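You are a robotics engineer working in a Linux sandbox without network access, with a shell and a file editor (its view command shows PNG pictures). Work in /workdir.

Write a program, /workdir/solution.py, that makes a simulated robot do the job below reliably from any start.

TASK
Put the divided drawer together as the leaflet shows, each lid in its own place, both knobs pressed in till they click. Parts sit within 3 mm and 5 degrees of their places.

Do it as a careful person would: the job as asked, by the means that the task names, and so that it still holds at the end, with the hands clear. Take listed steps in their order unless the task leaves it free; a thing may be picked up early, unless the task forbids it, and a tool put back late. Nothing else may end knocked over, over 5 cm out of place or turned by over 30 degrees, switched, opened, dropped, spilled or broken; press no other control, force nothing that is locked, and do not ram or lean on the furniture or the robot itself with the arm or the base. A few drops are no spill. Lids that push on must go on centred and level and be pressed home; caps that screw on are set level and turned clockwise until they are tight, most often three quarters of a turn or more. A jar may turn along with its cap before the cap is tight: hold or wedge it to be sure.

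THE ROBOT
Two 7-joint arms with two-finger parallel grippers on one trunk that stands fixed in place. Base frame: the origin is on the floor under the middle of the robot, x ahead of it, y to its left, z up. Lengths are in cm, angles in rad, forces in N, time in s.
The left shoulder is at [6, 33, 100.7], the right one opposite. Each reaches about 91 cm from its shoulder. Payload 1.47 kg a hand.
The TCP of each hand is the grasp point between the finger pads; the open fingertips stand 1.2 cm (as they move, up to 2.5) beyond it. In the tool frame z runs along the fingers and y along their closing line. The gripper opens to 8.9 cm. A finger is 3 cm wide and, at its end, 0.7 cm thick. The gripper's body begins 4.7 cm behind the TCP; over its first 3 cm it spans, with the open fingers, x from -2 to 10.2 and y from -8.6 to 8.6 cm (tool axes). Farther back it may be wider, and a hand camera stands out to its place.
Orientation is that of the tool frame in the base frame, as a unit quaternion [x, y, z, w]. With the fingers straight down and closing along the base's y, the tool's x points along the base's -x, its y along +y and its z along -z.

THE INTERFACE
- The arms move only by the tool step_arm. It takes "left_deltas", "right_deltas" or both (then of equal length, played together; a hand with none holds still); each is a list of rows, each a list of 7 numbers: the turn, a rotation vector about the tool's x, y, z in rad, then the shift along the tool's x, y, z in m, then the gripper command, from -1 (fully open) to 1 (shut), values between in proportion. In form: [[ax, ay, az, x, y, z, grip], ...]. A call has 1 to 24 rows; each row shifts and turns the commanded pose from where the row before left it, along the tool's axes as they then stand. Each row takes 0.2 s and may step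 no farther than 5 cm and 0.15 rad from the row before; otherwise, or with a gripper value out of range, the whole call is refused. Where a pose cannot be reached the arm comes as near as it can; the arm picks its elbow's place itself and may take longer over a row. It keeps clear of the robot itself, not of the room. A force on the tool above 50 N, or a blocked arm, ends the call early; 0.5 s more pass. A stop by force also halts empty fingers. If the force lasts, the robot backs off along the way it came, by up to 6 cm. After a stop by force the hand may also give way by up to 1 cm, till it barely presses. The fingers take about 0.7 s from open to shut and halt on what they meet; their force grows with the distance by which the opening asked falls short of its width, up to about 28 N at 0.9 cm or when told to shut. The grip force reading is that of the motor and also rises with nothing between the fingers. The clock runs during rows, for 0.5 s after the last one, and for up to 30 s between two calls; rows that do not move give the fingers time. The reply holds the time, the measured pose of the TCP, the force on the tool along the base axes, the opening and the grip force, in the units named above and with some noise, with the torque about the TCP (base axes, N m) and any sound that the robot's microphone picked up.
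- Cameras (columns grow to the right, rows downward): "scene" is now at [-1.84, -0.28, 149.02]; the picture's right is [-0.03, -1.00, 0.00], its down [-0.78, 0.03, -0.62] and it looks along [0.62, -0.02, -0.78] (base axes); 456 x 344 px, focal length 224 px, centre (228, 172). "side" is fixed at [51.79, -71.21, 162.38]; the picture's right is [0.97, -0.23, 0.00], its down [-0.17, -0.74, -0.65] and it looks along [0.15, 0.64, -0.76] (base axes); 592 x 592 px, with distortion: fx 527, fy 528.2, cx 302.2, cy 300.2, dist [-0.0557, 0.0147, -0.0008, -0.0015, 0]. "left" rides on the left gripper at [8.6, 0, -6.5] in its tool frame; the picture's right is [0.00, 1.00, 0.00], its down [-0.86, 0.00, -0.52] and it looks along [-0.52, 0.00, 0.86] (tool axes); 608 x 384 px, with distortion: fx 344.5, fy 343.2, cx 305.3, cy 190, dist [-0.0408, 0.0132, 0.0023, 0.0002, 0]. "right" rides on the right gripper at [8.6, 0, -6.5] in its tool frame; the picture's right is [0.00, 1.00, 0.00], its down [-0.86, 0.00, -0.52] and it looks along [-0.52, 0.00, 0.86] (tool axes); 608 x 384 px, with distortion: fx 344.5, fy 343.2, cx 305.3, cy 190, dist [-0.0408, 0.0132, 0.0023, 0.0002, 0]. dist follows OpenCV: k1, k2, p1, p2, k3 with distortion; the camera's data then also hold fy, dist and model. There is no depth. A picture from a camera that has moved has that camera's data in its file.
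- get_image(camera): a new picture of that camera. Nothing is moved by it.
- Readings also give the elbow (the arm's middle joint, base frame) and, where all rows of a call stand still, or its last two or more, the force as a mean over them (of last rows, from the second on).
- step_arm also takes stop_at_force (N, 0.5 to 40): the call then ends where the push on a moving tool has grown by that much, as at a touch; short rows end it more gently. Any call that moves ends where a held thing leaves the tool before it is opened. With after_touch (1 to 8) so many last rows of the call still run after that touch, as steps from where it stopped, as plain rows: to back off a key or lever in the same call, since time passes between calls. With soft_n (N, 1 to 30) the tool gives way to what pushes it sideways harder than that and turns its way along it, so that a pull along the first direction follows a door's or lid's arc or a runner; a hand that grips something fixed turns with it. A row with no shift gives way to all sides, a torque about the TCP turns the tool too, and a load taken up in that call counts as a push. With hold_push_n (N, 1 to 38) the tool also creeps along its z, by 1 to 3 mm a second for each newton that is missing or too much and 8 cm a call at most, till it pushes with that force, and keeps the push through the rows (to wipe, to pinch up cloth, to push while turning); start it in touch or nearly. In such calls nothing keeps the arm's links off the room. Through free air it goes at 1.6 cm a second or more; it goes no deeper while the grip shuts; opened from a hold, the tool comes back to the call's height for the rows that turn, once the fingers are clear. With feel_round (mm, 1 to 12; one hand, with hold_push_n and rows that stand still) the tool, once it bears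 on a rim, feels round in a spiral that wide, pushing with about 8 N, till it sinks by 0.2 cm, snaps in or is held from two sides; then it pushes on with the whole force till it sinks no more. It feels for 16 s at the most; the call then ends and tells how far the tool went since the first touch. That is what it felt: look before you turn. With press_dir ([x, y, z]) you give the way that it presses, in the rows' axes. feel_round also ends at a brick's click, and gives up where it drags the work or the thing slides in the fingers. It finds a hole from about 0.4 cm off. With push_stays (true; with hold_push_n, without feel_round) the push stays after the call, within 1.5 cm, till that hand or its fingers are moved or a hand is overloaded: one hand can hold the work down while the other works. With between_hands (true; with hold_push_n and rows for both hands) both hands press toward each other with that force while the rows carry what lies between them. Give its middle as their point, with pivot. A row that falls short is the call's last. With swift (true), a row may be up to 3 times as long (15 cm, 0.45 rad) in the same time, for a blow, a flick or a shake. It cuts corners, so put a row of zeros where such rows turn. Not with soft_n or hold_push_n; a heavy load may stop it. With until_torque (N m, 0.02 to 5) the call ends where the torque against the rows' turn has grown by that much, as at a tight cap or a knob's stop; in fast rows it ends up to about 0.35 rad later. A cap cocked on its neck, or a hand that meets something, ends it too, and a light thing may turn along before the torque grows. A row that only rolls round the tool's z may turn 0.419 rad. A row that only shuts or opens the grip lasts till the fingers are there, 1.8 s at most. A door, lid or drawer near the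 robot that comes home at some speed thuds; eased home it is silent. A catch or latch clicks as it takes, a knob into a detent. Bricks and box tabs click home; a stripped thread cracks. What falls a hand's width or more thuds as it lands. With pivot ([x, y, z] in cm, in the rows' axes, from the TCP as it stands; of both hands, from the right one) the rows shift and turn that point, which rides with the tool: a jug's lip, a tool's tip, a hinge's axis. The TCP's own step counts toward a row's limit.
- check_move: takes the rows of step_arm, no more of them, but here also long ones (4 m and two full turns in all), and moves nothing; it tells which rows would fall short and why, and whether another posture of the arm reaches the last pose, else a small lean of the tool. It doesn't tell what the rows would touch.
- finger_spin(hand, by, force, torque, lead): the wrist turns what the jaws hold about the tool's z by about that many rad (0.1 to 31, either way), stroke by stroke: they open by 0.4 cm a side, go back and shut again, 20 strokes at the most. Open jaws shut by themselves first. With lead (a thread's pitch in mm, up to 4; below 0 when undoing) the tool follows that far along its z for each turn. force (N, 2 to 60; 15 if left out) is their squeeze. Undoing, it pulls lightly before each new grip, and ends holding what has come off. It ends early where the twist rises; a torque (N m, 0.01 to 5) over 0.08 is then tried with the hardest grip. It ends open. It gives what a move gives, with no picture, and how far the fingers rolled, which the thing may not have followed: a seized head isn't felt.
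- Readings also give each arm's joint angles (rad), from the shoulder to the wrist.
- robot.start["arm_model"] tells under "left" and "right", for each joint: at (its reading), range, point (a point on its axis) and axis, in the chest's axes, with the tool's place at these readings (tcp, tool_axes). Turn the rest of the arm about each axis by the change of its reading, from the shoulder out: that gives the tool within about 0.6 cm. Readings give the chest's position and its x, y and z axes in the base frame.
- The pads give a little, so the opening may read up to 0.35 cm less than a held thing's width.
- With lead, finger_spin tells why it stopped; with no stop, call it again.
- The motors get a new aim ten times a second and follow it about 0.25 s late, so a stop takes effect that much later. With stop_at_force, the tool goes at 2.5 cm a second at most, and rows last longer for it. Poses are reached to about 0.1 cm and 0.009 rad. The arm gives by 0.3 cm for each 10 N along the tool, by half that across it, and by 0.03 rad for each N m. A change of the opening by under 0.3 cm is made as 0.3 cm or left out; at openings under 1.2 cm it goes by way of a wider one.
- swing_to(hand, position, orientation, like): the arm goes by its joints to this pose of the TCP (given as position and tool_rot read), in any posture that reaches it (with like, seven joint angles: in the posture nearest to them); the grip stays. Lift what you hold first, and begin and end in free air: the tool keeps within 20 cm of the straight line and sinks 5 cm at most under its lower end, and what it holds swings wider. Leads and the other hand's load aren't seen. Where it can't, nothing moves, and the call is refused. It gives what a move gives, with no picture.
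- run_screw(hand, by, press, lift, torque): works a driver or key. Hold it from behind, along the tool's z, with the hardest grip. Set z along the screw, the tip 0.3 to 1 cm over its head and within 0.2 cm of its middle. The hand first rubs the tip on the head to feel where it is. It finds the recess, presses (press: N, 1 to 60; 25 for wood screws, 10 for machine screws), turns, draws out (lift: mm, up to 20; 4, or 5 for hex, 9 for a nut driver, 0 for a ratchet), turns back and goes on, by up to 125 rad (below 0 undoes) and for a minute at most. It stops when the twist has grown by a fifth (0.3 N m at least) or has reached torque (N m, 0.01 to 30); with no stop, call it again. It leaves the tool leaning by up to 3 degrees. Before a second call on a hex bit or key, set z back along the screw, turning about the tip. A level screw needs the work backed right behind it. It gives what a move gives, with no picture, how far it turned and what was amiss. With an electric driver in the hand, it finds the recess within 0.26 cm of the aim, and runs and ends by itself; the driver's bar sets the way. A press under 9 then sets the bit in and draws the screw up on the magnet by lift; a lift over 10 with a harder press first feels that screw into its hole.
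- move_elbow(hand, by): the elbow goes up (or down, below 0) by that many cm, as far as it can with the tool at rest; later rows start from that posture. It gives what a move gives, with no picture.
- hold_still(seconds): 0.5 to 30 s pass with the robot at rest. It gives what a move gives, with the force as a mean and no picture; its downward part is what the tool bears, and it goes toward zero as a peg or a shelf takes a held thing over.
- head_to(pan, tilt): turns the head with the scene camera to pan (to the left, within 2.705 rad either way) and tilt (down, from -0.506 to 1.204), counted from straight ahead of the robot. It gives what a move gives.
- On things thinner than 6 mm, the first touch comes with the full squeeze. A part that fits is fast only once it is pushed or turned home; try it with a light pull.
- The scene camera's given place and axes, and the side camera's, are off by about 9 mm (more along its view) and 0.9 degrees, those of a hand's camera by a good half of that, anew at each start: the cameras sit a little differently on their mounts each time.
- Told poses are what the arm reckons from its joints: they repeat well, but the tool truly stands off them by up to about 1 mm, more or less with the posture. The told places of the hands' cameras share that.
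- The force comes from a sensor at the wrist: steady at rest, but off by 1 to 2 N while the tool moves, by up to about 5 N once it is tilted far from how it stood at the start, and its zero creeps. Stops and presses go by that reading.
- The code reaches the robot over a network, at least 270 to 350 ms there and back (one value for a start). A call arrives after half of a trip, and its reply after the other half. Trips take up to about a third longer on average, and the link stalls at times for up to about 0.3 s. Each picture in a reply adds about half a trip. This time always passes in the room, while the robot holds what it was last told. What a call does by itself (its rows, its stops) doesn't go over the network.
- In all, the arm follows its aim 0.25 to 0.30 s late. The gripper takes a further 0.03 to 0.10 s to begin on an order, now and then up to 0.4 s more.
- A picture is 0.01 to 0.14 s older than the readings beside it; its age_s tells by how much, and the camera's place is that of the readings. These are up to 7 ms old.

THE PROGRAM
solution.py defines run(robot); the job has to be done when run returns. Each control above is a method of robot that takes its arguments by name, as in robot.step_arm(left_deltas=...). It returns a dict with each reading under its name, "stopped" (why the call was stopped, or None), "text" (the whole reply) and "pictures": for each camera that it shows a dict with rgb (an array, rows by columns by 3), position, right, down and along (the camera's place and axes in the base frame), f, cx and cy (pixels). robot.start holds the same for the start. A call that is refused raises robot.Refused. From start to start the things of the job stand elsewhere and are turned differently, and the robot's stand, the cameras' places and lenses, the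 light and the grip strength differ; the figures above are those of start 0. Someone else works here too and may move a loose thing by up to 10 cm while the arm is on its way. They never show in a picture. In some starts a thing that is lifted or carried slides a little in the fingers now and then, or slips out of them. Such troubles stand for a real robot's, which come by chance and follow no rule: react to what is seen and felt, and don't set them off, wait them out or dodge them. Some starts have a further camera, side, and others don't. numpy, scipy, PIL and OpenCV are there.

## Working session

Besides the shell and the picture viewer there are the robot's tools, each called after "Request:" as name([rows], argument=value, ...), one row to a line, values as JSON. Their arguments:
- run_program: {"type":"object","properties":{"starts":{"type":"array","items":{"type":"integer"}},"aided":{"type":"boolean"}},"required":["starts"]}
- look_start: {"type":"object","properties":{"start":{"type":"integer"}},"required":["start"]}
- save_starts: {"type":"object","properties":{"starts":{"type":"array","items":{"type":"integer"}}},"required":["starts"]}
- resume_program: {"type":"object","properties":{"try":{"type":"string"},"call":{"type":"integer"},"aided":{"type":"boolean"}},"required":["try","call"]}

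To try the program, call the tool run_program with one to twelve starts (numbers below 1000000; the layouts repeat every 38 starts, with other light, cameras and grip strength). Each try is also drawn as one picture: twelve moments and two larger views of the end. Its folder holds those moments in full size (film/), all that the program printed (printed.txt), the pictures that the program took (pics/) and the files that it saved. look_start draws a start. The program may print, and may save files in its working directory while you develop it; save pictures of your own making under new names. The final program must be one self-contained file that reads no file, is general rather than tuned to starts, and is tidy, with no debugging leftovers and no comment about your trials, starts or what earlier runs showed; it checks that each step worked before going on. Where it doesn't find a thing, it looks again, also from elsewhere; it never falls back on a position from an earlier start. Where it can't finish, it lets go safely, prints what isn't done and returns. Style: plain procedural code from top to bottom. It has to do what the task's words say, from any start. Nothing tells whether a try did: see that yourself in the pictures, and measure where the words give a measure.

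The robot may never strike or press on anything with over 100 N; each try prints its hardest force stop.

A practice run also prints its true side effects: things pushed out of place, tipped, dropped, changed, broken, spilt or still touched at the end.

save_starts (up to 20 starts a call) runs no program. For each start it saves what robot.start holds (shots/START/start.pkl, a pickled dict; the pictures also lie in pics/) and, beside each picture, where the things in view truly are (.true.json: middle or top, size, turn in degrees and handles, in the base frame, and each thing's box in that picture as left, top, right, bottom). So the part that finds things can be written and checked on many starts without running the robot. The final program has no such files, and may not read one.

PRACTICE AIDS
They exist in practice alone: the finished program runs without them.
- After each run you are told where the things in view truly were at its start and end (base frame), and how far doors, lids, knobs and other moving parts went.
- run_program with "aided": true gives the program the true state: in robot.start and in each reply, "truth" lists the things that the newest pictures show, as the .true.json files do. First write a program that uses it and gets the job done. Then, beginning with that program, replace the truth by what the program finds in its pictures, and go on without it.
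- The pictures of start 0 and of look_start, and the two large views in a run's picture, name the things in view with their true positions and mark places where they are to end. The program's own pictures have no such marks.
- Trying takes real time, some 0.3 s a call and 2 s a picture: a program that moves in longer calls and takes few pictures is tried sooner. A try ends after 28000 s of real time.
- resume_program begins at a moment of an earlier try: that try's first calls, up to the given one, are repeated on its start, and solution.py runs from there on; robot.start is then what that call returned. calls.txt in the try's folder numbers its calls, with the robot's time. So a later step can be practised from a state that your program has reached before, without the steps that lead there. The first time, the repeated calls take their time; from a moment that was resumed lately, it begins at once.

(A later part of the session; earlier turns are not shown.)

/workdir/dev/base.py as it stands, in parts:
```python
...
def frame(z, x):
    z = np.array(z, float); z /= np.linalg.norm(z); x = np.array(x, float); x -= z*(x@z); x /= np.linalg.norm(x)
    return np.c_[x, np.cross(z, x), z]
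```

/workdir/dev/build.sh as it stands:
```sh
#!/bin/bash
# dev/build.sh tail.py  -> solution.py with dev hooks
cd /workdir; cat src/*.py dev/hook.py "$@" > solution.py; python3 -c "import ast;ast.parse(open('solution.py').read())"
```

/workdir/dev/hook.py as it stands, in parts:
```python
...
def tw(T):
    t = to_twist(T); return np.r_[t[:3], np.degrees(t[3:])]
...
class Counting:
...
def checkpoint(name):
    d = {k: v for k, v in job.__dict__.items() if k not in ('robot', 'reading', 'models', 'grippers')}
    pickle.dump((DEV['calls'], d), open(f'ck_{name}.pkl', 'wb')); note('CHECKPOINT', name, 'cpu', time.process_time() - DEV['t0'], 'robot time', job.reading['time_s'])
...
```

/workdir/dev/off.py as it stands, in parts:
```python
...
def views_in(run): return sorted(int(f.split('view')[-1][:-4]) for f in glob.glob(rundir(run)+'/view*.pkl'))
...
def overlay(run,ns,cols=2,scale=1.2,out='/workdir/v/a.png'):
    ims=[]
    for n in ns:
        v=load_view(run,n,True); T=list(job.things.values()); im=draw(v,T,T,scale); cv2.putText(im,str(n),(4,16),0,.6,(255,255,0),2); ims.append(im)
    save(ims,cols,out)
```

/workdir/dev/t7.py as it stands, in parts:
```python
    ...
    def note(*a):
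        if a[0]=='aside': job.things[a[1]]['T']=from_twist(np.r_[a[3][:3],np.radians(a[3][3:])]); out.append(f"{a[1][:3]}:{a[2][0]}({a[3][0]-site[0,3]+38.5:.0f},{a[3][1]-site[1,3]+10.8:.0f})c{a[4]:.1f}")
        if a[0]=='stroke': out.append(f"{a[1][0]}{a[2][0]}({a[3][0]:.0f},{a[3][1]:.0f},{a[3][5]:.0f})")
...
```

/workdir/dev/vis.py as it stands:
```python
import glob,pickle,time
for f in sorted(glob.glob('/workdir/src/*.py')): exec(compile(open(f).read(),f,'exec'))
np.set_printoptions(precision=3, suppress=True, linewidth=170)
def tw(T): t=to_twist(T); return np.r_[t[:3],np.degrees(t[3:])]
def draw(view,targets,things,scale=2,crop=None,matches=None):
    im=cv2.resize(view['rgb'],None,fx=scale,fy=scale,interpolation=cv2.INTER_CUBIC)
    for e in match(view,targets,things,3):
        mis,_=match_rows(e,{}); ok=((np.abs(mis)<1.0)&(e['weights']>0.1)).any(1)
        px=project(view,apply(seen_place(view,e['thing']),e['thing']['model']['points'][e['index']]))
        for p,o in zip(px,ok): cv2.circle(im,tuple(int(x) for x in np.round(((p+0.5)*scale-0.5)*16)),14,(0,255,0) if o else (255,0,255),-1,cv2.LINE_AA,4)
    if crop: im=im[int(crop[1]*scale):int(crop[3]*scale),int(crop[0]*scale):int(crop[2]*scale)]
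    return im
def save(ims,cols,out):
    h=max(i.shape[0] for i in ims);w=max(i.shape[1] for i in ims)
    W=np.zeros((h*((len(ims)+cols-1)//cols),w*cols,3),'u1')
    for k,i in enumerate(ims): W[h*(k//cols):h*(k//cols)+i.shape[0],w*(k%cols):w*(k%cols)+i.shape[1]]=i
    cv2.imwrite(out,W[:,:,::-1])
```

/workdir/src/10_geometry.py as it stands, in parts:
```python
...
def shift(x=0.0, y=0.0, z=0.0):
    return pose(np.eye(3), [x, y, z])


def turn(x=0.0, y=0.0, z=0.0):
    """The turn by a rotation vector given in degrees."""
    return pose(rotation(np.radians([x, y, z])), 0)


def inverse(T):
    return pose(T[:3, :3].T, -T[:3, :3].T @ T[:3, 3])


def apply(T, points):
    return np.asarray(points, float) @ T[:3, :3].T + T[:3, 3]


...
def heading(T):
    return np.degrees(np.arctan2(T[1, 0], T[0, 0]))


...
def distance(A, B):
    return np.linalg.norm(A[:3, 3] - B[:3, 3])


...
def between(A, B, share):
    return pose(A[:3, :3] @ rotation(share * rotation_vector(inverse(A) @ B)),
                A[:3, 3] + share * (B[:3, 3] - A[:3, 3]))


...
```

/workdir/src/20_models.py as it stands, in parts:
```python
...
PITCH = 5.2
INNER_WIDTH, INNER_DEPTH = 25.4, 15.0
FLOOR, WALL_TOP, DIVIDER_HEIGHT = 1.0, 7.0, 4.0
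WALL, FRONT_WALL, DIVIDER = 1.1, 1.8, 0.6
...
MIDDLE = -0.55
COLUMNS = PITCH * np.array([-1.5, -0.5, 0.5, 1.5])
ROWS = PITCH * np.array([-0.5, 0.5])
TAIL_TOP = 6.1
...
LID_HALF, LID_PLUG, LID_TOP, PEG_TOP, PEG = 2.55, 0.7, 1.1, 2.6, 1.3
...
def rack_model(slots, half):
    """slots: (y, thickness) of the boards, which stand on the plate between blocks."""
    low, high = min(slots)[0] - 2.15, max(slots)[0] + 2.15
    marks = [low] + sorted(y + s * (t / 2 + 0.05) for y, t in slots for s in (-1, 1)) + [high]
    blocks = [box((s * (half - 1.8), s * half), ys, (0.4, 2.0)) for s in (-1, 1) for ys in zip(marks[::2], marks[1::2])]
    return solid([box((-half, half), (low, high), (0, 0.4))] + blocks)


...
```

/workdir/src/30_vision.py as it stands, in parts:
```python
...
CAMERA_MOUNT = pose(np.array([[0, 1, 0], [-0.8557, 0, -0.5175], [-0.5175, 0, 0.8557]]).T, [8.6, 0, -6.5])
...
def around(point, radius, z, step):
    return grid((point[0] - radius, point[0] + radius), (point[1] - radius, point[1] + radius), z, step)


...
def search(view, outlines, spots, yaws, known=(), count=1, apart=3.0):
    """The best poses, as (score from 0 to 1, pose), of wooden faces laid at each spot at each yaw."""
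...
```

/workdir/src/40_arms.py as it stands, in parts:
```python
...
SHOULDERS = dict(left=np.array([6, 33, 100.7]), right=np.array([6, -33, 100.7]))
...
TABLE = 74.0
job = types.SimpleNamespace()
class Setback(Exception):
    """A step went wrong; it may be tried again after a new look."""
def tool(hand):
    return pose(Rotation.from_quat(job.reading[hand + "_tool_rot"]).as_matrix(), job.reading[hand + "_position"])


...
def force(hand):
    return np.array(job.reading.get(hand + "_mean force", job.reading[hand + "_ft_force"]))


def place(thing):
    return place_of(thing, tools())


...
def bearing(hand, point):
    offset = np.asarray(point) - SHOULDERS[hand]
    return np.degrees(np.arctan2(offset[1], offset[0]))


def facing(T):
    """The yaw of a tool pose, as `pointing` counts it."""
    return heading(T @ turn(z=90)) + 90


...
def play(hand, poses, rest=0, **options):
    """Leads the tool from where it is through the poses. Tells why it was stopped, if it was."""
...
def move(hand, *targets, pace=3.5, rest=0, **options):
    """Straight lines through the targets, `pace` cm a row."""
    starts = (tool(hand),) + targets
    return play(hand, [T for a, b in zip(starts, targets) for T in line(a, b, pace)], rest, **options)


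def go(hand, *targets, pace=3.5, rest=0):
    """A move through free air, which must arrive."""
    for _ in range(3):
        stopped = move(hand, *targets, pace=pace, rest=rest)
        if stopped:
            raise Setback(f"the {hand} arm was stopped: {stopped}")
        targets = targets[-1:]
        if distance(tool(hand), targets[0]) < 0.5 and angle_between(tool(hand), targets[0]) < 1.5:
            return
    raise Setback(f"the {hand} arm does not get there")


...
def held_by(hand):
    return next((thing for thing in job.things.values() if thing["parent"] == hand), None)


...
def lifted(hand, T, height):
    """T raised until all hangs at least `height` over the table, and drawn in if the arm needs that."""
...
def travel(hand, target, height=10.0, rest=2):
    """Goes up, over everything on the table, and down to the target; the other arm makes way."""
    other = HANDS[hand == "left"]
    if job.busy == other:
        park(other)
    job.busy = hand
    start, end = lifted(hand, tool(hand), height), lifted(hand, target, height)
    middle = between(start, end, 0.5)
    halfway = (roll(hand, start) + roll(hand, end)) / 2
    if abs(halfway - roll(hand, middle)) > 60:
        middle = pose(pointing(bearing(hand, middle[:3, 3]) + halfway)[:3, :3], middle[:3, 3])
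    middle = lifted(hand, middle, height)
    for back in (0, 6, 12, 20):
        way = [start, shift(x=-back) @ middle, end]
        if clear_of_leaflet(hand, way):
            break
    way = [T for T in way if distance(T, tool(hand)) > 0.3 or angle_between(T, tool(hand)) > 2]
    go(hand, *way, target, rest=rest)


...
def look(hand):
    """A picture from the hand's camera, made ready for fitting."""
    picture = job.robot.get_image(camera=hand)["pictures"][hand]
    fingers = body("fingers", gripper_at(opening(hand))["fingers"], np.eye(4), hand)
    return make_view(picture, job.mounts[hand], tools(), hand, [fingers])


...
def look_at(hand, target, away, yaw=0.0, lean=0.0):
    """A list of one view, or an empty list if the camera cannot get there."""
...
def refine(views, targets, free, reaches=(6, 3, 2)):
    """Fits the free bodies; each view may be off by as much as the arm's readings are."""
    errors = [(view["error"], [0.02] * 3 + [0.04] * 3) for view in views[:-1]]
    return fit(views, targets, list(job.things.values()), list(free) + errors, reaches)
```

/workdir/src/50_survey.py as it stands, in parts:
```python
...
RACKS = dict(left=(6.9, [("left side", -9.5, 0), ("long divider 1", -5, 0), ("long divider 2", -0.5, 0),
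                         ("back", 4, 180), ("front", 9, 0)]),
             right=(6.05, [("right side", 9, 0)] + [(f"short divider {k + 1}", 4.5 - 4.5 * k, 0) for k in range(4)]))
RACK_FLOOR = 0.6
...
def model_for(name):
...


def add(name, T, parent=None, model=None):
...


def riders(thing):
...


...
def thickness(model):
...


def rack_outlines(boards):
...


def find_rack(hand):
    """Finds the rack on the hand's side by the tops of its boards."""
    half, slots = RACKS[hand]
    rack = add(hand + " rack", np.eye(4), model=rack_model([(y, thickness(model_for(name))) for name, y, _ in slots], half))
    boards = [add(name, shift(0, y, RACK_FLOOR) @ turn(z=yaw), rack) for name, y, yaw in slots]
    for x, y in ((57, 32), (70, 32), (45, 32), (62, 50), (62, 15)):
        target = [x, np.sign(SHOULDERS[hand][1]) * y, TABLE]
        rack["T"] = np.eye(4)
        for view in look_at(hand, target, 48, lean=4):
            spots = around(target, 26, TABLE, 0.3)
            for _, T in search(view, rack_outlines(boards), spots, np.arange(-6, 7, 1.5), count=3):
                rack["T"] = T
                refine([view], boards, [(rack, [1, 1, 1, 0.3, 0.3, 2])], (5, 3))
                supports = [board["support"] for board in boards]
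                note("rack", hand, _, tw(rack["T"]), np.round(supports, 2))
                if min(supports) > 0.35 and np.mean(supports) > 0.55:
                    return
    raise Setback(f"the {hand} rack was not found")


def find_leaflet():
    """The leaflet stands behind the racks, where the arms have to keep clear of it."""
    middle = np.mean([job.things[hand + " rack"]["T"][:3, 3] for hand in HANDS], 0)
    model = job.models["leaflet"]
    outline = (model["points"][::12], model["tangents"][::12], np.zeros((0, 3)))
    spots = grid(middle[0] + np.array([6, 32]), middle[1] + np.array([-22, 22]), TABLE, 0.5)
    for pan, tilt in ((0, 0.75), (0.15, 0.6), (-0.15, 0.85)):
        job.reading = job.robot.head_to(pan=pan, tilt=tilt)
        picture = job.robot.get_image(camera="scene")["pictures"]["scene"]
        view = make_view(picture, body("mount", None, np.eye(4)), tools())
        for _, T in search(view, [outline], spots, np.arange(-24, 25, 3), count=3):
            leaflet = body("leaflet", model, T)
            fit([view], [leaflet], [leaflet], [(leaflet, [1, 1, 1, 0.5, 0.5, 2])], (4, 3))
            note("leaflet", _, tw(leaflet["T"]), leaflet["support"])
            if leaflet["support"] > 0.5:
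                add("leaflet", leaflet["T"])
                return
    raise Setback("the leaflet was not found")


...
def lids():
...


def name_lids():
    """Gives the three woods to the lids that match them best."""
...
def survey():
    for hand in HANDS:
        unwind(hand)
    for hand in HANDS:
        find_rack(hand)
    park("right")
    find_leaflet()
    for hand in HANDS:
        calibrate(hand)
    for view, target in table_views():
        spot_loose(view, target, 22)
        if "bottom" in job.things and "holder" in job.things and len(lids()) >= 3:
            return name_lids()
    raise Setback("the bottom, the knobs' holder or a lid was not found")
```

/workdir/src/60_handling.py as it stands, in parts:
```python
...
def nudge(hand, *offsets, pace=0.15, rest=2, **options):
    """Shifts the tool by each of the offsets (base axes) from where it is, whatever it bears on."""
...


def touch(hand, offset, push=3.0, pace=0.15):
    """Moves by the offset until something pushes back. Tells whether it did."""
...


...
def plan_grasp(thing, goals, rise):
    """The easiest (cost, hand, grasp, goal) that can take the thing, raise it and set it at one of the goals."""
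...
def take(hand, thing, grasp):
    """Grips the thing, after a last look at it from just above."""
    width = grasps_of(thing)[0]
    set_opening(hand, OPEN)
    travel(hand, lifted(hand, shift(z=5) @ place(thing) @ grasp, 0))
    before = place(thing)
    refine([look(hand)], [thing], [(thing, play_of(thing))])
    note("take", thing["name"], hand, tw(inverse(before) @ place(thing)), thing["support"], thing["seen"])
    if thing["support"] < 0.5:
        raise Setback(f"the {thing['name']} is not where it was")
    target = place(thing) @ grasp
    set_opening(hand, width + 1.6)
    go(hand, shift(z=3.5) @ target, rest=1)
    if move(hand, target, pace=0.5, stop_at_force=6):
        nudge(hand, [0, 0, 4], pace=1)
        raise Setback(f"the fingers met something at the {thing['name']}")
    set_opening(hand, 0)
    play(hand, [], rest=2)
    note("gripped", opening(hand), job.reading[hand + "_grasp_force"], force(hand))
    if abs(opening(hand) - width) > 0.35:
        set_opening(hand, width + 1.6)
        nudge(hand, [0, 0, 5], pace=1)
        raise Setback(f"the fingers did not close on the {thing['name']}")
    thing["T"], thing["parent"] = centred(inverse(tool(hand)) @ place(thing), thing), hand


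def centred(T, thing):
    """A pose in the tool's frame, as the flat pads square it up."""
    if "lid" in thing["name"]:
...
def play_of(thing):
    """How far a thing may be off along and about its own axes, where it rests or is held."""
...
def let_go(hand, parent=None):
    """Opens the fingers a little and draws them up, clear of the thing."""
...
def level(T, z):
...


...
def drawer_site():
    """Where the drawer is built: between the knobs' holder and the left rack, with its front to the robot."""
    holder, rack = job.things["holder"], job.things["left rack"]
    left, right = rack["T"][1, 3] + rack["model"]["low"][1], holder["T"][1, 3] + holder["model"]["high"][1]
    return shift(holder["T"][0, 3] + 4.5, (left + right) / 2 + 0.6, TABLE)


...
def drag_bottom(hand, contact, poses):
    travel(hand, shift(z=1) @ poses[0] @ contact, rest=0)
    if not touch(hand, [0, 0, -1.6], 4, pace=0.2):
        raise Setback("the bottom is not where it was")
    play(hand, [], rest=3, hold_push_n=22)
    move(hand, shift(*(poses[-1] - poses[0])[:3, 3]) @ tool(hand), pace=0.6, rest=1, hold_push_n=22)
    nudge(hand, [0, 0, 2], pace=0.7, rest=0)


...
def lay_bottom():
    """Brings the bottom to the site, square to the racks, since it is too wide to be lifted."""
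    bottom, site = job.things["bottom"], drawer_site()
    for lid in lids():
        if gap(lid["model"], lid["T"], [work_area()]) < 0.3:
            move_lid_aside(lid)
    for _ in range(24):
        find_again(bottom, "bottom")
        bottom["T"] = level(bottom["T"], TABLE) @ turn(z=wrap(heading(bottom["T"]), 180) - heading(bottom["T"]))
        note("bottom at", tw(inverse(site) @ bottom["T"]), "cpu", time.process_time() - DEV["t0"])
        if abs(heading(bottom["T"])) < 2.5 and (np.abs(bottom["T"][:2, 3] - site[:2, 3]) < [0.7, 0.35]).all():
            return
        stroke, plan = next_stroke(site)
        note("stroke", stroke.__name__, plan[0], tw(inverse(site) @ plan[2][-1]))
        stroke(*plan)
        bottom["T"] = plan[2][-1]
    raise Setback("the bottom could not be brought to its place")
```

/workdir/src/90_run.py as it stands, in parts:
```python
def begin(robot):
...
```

```bash
cd /workdir; python3 - <<'EOF'
import re
p='src/50_survey.py'; s=open(p).read()
a=s.index('def find_rack(hand):'); b=s.index('def find_leaflet')
s=s[:a]+'''def find_rack(hand):
    """Finds the rack on the hand's side by the tops of its boards, in a view that shows them whole."""
    half, slots = RACKS[hand]
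    rack = add(hand + " rack", np.eye(4), model=rack_model([(y, thickness(model_for(name))) for name, y, _ in slots], half))
    boards = [add(name, shift(0, y, RACK_FLOOR) @ turn(z=yaw), rack) for name, y, yaw in slots]
    for x, y in ((60, 32), (72, 32), (45, 32), (62, 50), (62, 15)):
        target = np.array([x, np.sign(SHOULDERS[hand][1]) * y, TABLE])
        for _ in range(3):
            rack["T"] = np.eye(4)
            found = [(view, *best) for view in look_at(hand, target, 46, lean=4) for best in
                     search(view, rack_outlines(boards), around(target, 26, TABLE, 0.3), np.arange(-6, 7, 1.5))]
            note("rack", hand, target, *[(f[1], tw(f[2])) for f in found])
            if not found or found[0][1] < 0.6:
                break
            view, score, rack["T"] = found[0]
            if (np.abs(rack["T"][:3, 3] - target) < [4, 10, 1]).all() and score > 0.7:
                refine([view], boards, [(rack, [1, 1, 1, 0.5, 0.5, 2])], (5, 3))
                note("  fitted", tw(rack["T"]), [board["support"] for board in boards])
                return
            target = rack["T"][:3, 3]
    raise Setback(f"the {hand} rack was not found")


'''+s[b:]
s=s.replace('''        if "bottom" in job.things and "holder" in job.things and len(lids()) >= 3:
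            return name_lids()
''','''        if "bottom" in job.things and "holder" in job.things and len(lids()) >= 3:
            for name, y in (("left knob", 2.6), ("right knob", -2.6)):
                add(name, shift(-0.2, y, 2.97) @ turn(y=-6), job.things["holder"])
            return name_lids()
''')
open(p,'w').write(s)

p='src/40_arms.py'; s=open(p).read()
s=s.replace('''    go(hand, *way, target, rest=rest)
''','''    if distance(end, target) < 1.5:
        return go(hand, *way, target, rest=rest)
    if way:
        go(hand, *way)
    go(hand, target, pace=1.2, rest=rest, stop_at_force=10)
''')
s=s.replace('''def go(hand, *targets, pace=3.5, rest=0):
    """A move through free air, which must arrive."""
    for _ in range(3):
        stopped = move(hand, *targets, pace=pace, rest=rest)
''','''def go(hand, *targets, **options):
    """A move through free air, which must arrive."""
    for _ in range(3):
        stopped = move(hand, *targets, **options)
''')
open(p,'w').write(s)

p='src/60_handling.py'; s=open(p).read()
s=s.replace("(left + right) / 2 + 0.6, TABLE)","(left + right) / 2 + 0.3, TABLE)")
s=s.replace("< [0.7, 0.35]).all()","< [0.8, 0.6]).all()")
s=s.replace('''    move(hand, shift(*(poses[-1] - poses[0])[:3, 3]) @ tool(hand), pace=0.6, rest=1, hold_push_n=22)
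''','''    way = (poses[-1] - poses[0])[:3, 3]
    nudge(hand, way * (1 + 0.4 / np.linalg.norm(way)), pace=0.6, rest=1, hold_push_n=22)
''')
s=s.replace('''    thing["T"], thing["parent"] = centred(inverse(tool(hand)) @ place(thing), thing), hand
''','''    thing["T"], thing["parent"] = centred(inverse(tool(hand)) @ place(thing), thing), hand
    way = apply(turn(y=-3, z=heading(before)), [-2, 0, 0]) if "knob" in thing["name"] else [0, 0, 2.4]
    if nudge(hand, way, pace=0.4, rest=0, stop_at_force=15):
        raise Setback(f"the {thing['name']} does not come free")
''')
open(p,'w').write(s)
EOF
cat > src/70_assembly.py <<'EOF'
# ---------------------------------------------------------------- measuring the drawer
# A part that is in the drawer rides on the bottom, and has its "home" in the bottom's frame.

SIDES, ENDS = ("left side", "right side"), ("front", "back")
CLEAR = WALL_TOP + 1.6


def drawer_parts():
    return [job.things["bottom"]] + riders(job.things["bottom"])


def seat(home, host_names):
    """Where a part belongs, going by the parts that are to hold it."""
    hosts = [job.things[name] for name in host_names]
    if len(hosts) == 1:
        return place(hosts[0]) @ inverse(hosts[0]["home"]) @ home
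    spots = [[apply(inverse(host["home"]), home[:3, 3])[0], 0, host["model"]["high"][2]] for host in hosts]
    meant = np.array([apply(host["home"], spot) for host, spot in zip(hosts, spots)])
    found = np.array([apply(place(host), spot) for host, spot in zip(hosts, spots)])
    angles = [np.degrees(np.arctan2(*(pair[1] - pair[0])[1::-1])) for pair in (meant, found)]
    return shift(*found.mean(0)) @ turn(z=angles[1] - angles[0]) @ shift(*-meant.mean(0)) @ home


def drawer_play():
    bottom, *parts = drawer_parts()
    return [(bottom, [0.5, 0.5, 0.15, 0.15, 0.15, 1.5])] + [(part, [0.08, 0.08, 0.02, 0.15, 0.05, 0.3]) for part in parts]


def sight(hand, target, spots):
    """Measures the drawer and the held part together, with the tool turned as it will be at the target.

    Most errors of the camera and the arm then cancel.
    """
    thing, views = held_by(hand), []
    aside = np.sign(target[:3, 1] @ (SHOULDERS[hand] - target[:3, 3]))
    for spot in sorted(spots, key=lambda spot: np.linalg.norm(spot - tool(hand)[:3, 3])):
        T = lifted(hand, target, CLEAR)
        eye, ray = apply(T, CAMERA_MOUNT[:3, 3]), T[:3, :3] @ [-0.4, -0.3 * aside, 1]
        T = shift(*(spot - eye - ray * (spot - eye)[2] / ray[2])) @ T
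        travel(hand, lifted(hand, T, CLEAR), CLEAR, rest=3)
        views.append(look(hand))
    before = [part["T"] for part in drawer_parts() + [thing]]
    refine(views, drawer_parts() + [thing], drawer_play() + [(thing, play_of(thing))], (9, 5, 3, 2))
    for part, T in zip(drawer_parts() + [thing], before):
        note("  sight", part["name"], tw(inverse(T) @ part["T"]), round(part["support"], 2), part["seen"])


def inspect(hand, thing):
    """Looks at the drawer and tells whether the thing is in its place."""
    centre = apply(job.things["bottom"]["T"], [MIDDLE, 0, 4])
    views = look_at(hand, centre, 32, 0.5 * (facing(tool(hand)) + bearing(hand, centre)), -12)
    free = [entry for entry in drawer_play() if entry[0] is not thing] + [(thing, [0.3, 0.3, 0.3, 1, 1, 1])]
    refine(views, drawer_parts(), free)
    for part in drawer_parts():
        note("  inspect", part["name"], tw(inverse(part["home"]) @ part["T"]) if part["parent"] else tw(part["T"]), round(part["support"], 2), part["seen"])
    thing["T"] = level(thing["T"], thing["home"][2, 3])
    return True


# ---------------------------------------------------------------- closing the joints

def load(hand):
    """The force and the torque (N cm) on the tool, along the base's axes."""
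    return np.r_[force(hand), 100 * np.array(job.reading[hand + "_wrist_torque"])]


def slide_on(hand, goal):
    """Stands a side on the table next to the bottom and slides its groove over the bottom's tongue."""
    thing = held_by(hand)
    inward = -np.sign(thing["home"][1, 3]) * goal[:3, 1] * [1, 1, 0]
    target = goal @ shift(x=-0.1) @ inverse(thing["T"])
    travel(hand, shift(*(-0.9 * inward + [0, 0, 0.5])) @ target, CLEAR)
    if not touch(hand, [0, 0, -1.2], 7):
        raise Setback(f"the {thing['name']} does not reach the table")
    note("  on table", tw(inverse(target) @ tool(hand)), load(hand))
    nudge(hand, 1.15 * inward, pace=0.12)
    note("  slid", tw(inverse(target) @ tool(hand)), load(hand))


def sweep(hand, goal, resting, width):
    """Rubs a board that rests on a groove's rim to and fro, so that it drops in.

    `resting` tells where along the board it bears: that end is moved, about the other one.
    """
    thing, start = held_by(hand), shift(z=-0.15) @ tool(hand)
    half = thing["model"]["high"][0]
    if abs(resting) > 0.45 * half:
        pivot = goal @ shift(x=-np.sign(resting) * half)
        moves = [pivot @ turn(z=np.degrees(side * width / (2 * half))) @ inverse(pivot) for side in (1, -1)]
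    else:
        moves = [shift(*(side * width * goal[:3, 1])) for side in (1, -1)]
    way = [start] + [M @ start for M in moves] + [start]
    play(hand, [between(a, b, share) for a, b in zip(way, way[1:]) for share in np.linspace(0, 1, 6)[1:]][:0]
         + [start] + [between(a, b, share) for a, b in zip(way, way[1:]) for share in np.linspace(0, 1, 7)[1:]], rest=1)


def slide_down(hand, goal, entry):
    """Lowers a board into its grooves, whose rims its foot meets at the height `entry`."""
    thing = held_by(hand)
    target = goal @ inverse(thing["T"])
    rise = entry - thing["home"][2, 3]
    if thing["name"] == "front":
        above = shift(*(-0.25 * goal[:3, 1])) @ target
        travel(hand, shift(z=WALL_TOP + 0.4) @ above, CLEAR, rest=0)
        go(hand, shift(z=rise + 0.3) @ above, shift(z=rise + 0.3) @ target, pace=0.2, rest=2, stop_at_force=6)
    else:
        travel(hand, shift(z=rise + 0.4) @ target, CLEAR)
    note("  over", tw(inverse(goal) @ place(thing)))
    free, last, tries = load(hand), np.inf, 0
    for _ in range(12):
        touched = touch(hand, [0, 0, target[2, 3] - tool(hand)[2, 3] - 0.6], 5, pace=0.25)
        left = tool(hand)[2, 3] - target[2, 3]
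        note("  touch", touched, tw(inverse(goal) @ place(thing)), load(hand) - free)
        if left < 0.25:
            return
        tries, last = tries + 1 if last - left < 0.3 else 0, left
        if tries == 4:
            break
        nudge(hand, [0, 0, -0.12])
        push = load(hand) - free
        resting = -(push[3:] @ goal[:3, 1]) / max(push[2], 1.0) + apply(inverse(goal), tool(hand)[:3, 3])[0]
        note("  rests", resting, push)
        sweep(hand, goal, resting, 0.25 + 0.1 * tries)
        note("  swept", tw(inverse(goal) @ place(thing)), load(hand) - free)
    raise Setback(f"the {thing['name']} does not go down its grooves")


def set_lid(hand, goal):
    thing = held_by(hand)
    target = goal @ inverse(thing["T"])
    travel(hand, shift(z=1.3) @ target, CLEAR)
    touch(hand, [0, 0, -1.8], 6)
    note("  lid", tw(inverse(goal) @ place(thing)), load(hand))


def put_in(names, homes, hosts):
    """Takes the handiest of the named parts and puts it at the handiest of the homes that are still free."""
    bottom = job.things["bottom"]
    homes = [home for home in homes if all(distance(home, part["home"]) > 1 for part in riders(bottom))]
    goals = [seat(home, hosts) for home in homes]
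    things = [job.things[name] for name in names if job.things[name]["parent"] is not bottom]
    plans = [(plan, thing) for thing in things for plan in [plan_grasp(thing, goals, 7)] if plan]
    if not plans:
        raise Setback(f"the {things[0]['name']} is out of reach")
    (cost, hand, grasp, goal), thing = min(plans, key=lambda entry: entry[0][0])
    thing["home"] = next(home for home, other in zip(homes, goals) if other is goal)
    note("PUT", thing["name"], hand, cost, tw(grasp), tw(thing["home"]))
    take(hand, thing, grasp)
    model = thing["model"]
    spots = [[x, 0, model["high"][2]] for x in (model["low"][0], model["high"][0])] if "lid" not in thing["name"] else [[0, 0, 0]]
    if "side" in thing["name"]:
        spots = [[0, 0, FLOOR]]
    sight(hand, goal @ inverse(thing["T"]), apply(goal, spots))
    goal = seat(thing["home"], hosts)
    if "side" in thing["name"]:
        slide_on(hand, goal)
    elif "lid" in thing["name"]:
        set_lid(hand, goal)
    else:
        slide_down(hand, goal, TAIL_TOP if thing["name"] == "front" else WALL_TOP)
    let_go(hand, bottom)
    thing["T"] = thing["home"]
    inspect(hand, thing)


def steps():
    """The leaflet's steps 2 to 7: the parts, their homes in the drawer and the parts that hold them."""
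    yield ["left side"], [shift(MIDDLE, (INNER_WIDTH + WALL) / 2)], ["bottom"]
    yield ["right side"], [shift(MIDDLE, -(INNER_WIDTH + WALL) / 2)], ["bottom"]
    yield ["back"], [shift(MIDDLE + (INNER_DEPTH + WALL) / 2, 0, FLOOR) @ turn(z=90)], SIDES
    yield ["front"], [shift(MIDDLE - (INNER_DEPTH + FRONT_WALL) / 2) @ turn(z=-90)], SIDES
    for _ in ROWS:
        yield (["long divider 1", "long divider 2"],
               [shift(MIDDLE + x, 0, FLOOR) @ turn(z=yaw) for x in ROWS for yaw in (90, -90)], SIDES)
    for _ in COLUMNS:
        yield ([f"short divider {k + 1}" for k in range(4)],
               [shift(MIDDLE, y, FLOOR) @ turn(z=yaw) for y in COLUMNS for yaw in (0, 180)], ENDS)
    for name, y in (("maple lid", 0), ("walnut lid", PITCH), ("cherry lid", -PITCH)):
        yield [name], [shift(MIDDLE, y, FLOOR + DIVIDER_HEIGHT - LID_PLUG) @ turn(z=yaw) for yaw in range(0, 360, 90)], SIDES


EOF
cat > dev/r4.py <<'EOF'
def run(robot):
    begin(Counting(robot))
    try:
        survey()
        checkpoint('survey')
        lay_bottom()
        job.things['bottom']['home'] = np.eye(4)
        checkpoint('bottom')
        for k, step in enumerate(steps()):
            put_in(*step)
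            checkpoint(f's{k}')
    except Setback as e:
        note('SETBACK', e); print('setback', e)
EOF
dev/build.sh dev/r4.py
```

```text
(no output)
```

Request:
run_program(starts=[20])

```text
start 20: the program ran to its end; ended at 350 s after 148 calls; force stops 0; side effects: drawer back is still touched; picture: runs/012_start20/film.png
truly, at the start (base frame, cm): drawer bottom middle [41.6, 9.8, 74.5], turned 96.0 degrees; left drawer side middle [47.7, 28.5, 78.1], turned -90.0 degrees; right drawer side middle [50.7, -16.5, 78.1], turned -90.0 degrees; drawer back middle [47.0, 42.0, 77.6], turned 0.0 degrees; oak drawer front middle [47.0, 47.0, 78.1], turned 0.0 degrees; long divider middle [47.0, 37.5, 76.6], turned 0.0 degrees; long divider middle [47.0, 33.0, 76.6], turned 0.0 degrees; short divider middle [50.0, -21.0, 76.6], turned 0.0 degrees; short divider middle [50.0, -25.5, 76.6], turned 0.0 degrees; short divider middle [50.0, -30.0, 76.6], turned 0.0 degrees; short divider middle [50.0, -34.5, 76.6], turned 0.0 degrees; walnut lid middle [35.8, -38.1, 75.3], turned 59.0 degrees; maple lid middle [58.4, -44.8, 75.3], turned -165.0 degrees; cherry lid middle [56.1, -8.4, 75.3], turned 150.0 degrees; walnut knob middle [33.1, -7.9, 76.9], turned -90.0 degrees; walnut knob middle [33.1, -13.1, 76.9], turned -90.0 degrees
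truly, at the end (base frame, cm): drawer bottom middle [38.3, 9.8, 74.5], turned 88.0 degrees; left drawer side middle [39.0, 22.9, 77.5], turned -92.0 degrees; right drawer side middle [38.4, -3.4, 77.5], turned -93.0 degrees; drawer back middle [45.8, 9.4, 83.1], turned -92.0 degrees; oak drawer front middle [47.0, 47.0, 78.1], turned 0.0 degrees; long divider middle [47.0, 37.5, 76.6], turned 0.0 degrees; long divider middle [47.0, 33.0, 76.6], turned 0.0 degrees; short divider middle [50.0, -21.0, 76.6], turned 0.0 degrees; short divider middle [50.0, -25.5, 76.6], turned 0.0 degrees; short divider middle [50.0, -30.0, 76.6], turned 0.0 degrees; short divider middle [50.0, -34.5, 76.6], turned 0.0 degrees; walnut lid middle [35.8, -38.1, 75.3], turned 59.0 degrees; maple lid middle [58.4, -44.8, 75.3], turned -165.0 degrees; cherry lid middle [36.9, -21.1, 75.3], turned 90.0 degrees; walnut knob middle [33.1, -7.9, 76.9], turned -90.0 degrees; walnut knob middle [33.1, -13.1, 76.9], turned -90.0 degrees
setback the back does not go down its grooves
```

```bash
cd /workdir; grep -v "spot\|cal \|STOP" runs/012_start20/log.txt | cut -c1-170
```

```text
[6] rack left [60. 32. 74.] (np.float64(0.8486216651803967), array([47.5, 37.8, 74. ,  0. ,  0. ,  0. ]))
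[8] rack left [47.5 37.8 74. ] (np.float64(0.8397248644314638), array([47.3, 37.9, 74. ,  0. ,  0. ,  0. ]))
[8]   fitted [47.39  37.92  74.215  0.084 -0.172  0.41 ] [0.893 0.791 0.912 0.863 0.867]
[11] rack right [ 60. -32.  74.] (np.float64(0.8453645717987693), array([ 49.9, -25.3,  74. ,   0. ,   0. ,   0. ]))
[13] rack right [ 49.9 -25.3  74. ] (np.float64(0.8814799174592883), array([ 50. , -25.5,  74. ,   0. ,   0. ,   0. ]))
[13]   fitted [ 49.975 -25.37   74.539   0.572   0.304  -0.433] [0.804 0.769 0.991 0.743 0.781]
[16] leaflet 0.92 [62.    -1.806 76.614  0.2    0.368 -1.021] 0.972
[26] mount left [-0.161  0.25   0.192 -0.151  0.233  0.334] [0.023 0.023 0.042 0.031 0.032 0.086] [47.017 37.906 73.973 -0.095 -0.001  0.064]
[26]   errors [0.013 0.019 0.007 0.021 0.006 0.012]
[37] mount right [-0.099  0.384  0.41   0.468  0.377 -0.855] [0.029 0.028 0.043 0.044 0.048 0.119] [ 49.962 -25.52   74.017  -0.044  -0.02    0.449]
[37]   errors [0.024 0.024 0.063 0.029 0.017 0.026]
[43] colours [0.138 2.05 ] [1.524 0.996] [0.529 0.743]
[43] CHECKPOINT survey cpu 26.375 robot time 111.8
[43] aside cherry lid left [ 36.921 -21.02   74.      0.      0.      0.   ] 0.248
[48] take cherry lid left [ 0.037 -0.143 -0.154 -0.07  -0.006 -0.407] 0.957 117
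[53] gripped 1.29 28.0 [-0.23  0.19 -0.23]
[64] bottom at [ 3.216 -0.626  0.     0.     0.     6.187] cpu 29.642
[64] stroke push_bottom left [ 5.479 -0.503  0.     0.     0.    -0.   ]
[71] bottom at [ 5.492 -0.649  0.     0.     0.    -0.154] cpu 31.254
[71] stroke drag_bottom left [ 0.     0.     0.     0.     0.    -0.154]
[79] bottom at [-0.156 -0.348  0.     0.     0.    -1.91 ] cpu 33.592
[79] CHECKPOINT bottom cpu 33.594 robot time 201.8
[79] PUT left side left 0.122 [  0.7     0.      6.189 180.      0.      0.   ] [-0.55 13.25  0.    0.    0.    0.  ]
[82] take left side left [ 0.004  0.04   0.017  0.018 -0.009  0.041] 0.966 179
[87] gripped 1.09 28.0 [ 0.12  2.06 -0.13]
[90]   sight bottom [-0.011 -0.052 -0.005 -0.057  0.018  0.01 ] 0.76 254
[90]   sight left side [-0.042 -0.02   0.06   0.088 -0.053  0.011] 0.88 81
[93]   on table [ 0.08  -0.857 -0.067 -0.198  0.087 -0.077] [ 0.   0.3  1.1  5.  15.  -2. ]
[94]   slid [ 0.016  0.236 -0.044 -0.198  0.087  0.038] [ -0.04   1.02   0.04 -10.    -4.     1.  ]
[99]   inspect bottom [38.271  9.679 74.025 -0.016  0.019 -1.934] 0.95 198
[99]   inspect left side [-0.103  0.167  0.049  1.93   0.115  0.141] 0.74 248
[99] CHECKPOINT s0 cpu 33.978 robot time 242.2
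[99] PUT right side right 0.371 [  0.7     0.      6.189 180.      0.      0.   ] [ -0.55 -13.25   0.     0.     0.     0.  ]
[103] take right side right [ 0.014  0.062  0.072  0.29  -0.021 -0.066] 0.936 187
[108] gripped 1.09 27.6 [-0.21 -0.75  0.7 ]
[111]   sight bottom [-0.304  0.218  0.035  0.035  0.014  0.404] 0.76 256
[111]   sight left side [0. 0. 0. 0. 0. 0.] 0.0 0
[111]   sight right side [ 0.009  0.034 -0.142  0.     0.016  0.38 ] 0.98 84
[114]   on table [ 0.077  0.855  0.124 -0.133  0.058  0.495] [-0.4 -0.3  1.   0.  -4.   0. ]
[115]   slid [-0.006 -0.133  0.095 -0.247  0.06   0.381] [-0.16 -1.59  0.69 -4.   -3.    5.  ]
[120]   inspect bottom [38.265  9.644 74.081 -0.13   0.035 -1.805] 0.91 127
[120]   inspect left side [-0.165  0.192 -0.008 -0.024 -0.004  0.036] 0.76 275
[120]   inspect right side [-0.143  0.271  0.037 -0.658 -0.153 -0.004] 0.84 246
[120] CHECKPOINT s1 cpu 34.404 robot time 285.1
[120] PUT back left 0.51 [ -0.     -0.      5.189   0.    180.      0.   ] [ 7.5  0.   1.   0.   0.  90. ]
[124] take back left [-0.003 -0.019  0.004 -0.002 -0.004 -0.02 ] 0.951 184
[129] gripped 1.09 27.7 [-0.21  0.05  0.33]
[134]   sight bottom [ 0.005 -0.15  -0.096  0.114 -0.031 -0.437] 0.91 185
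[134]   sight left side [ 0.029  0.113 -0.007 -0.159  0.003 -0.048] 0.86 376
[134]   sight right side [ 0.015  0.164 -0.014  0.001 -0.011 -0.012] 0.92 297
[134]   sight back [ 0.185  0.018  0.136  0.009 -1.261 -0.086] 0.96 138
[135]   over [-0.036  0.02   6.381  0.072  0.087 -0.126]
[136]   touch True [-0.098 -0.022  5.29   0.062  0.573 -0.126] [ -0.48   0.94   1.91 -28.     2.    -2.  ]
[137]   rests -6.962 [ -0.86   1.02   3.55 -24.     2.    -2.  ]
[138]   swept [-0.153 -0.02   5.281  0.226  0.415 -0.289] [ -1.18   1.54   5.81 -23.     5.     2.  ]
[139]   touch True [-0.109 -0.029  5.271  0.229  0.253 -0.289] [0.02 0.54 1.61 5.   2.   0.  ]
[140]   rests -6.821 [ -0.69   1.05   3.35 -22.     3.     0.  ]
[141]   swept [-0.11   0.021  5.241  0.228  0.253 -0.451] [ -0.78   1.24   5.31   5.     1.   -16.  ]
[142]   touch True [-0.111  0.031  5.231  0.228  0.253 -0.451] [ 0.42  0.54  1.51  6.    7.   -3.  ]
[143]   rests -4.632 [ -0.37   1.04   3.43 -15.     4.   -22.  ]
[144]   swept [-0.103 -0.227  5.191 -0.086 -0.078  0.037] [  1.82   0.34   4.61   0.   -13.    -7.  ]
[145]   touch True [-0.092 -0.188  5.201 -0.332 -0.001 -0.043] [  1.12   0.14   1.71  10.    -5.   -10.  ]
[146]   rests 1.732 [-0.89  1.17  3.51  7.    6.   -4.  ]
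[147]   swept [-0.108 -0.217  5.171 -0.09   0.084 -0.125] [  2.12   0.64   4.71  10.   -12.    -8.  ]
[148]   touch True [-0.109 -0.192  5.161 -0.252  0.081 -0.123] [ 1.22  0.64  1.31  4.   -5.   -6.  ]
[148] SETBACK the back does not go down its grooves
```

```bash
cd /workdir; python3 - <<'EOF'
exec(open('/workdir/dev/off.py').read())
print(views_in('012'))
overlay('012',[90,99,111,120,132,134],2,1.2)
EOF
ls runs/012_start20/film
```

```text
[6, 8, 11, 13, 18, 20, 22, 24, 26, 29, 31, 33, 35, 37, 39, 41, 43, 48, 62, 64, 71, 79, 82, 90, 99, 103, 111, 120, 124, 132, 134]
00_0s.png
01_21s.png
02_39s.png
03_58s.png
04_86s.png
05_107s.png
06_142s.png
07_167s.png
08_209s.png
09_247s.png
10_310s.png
11_350s.png
```

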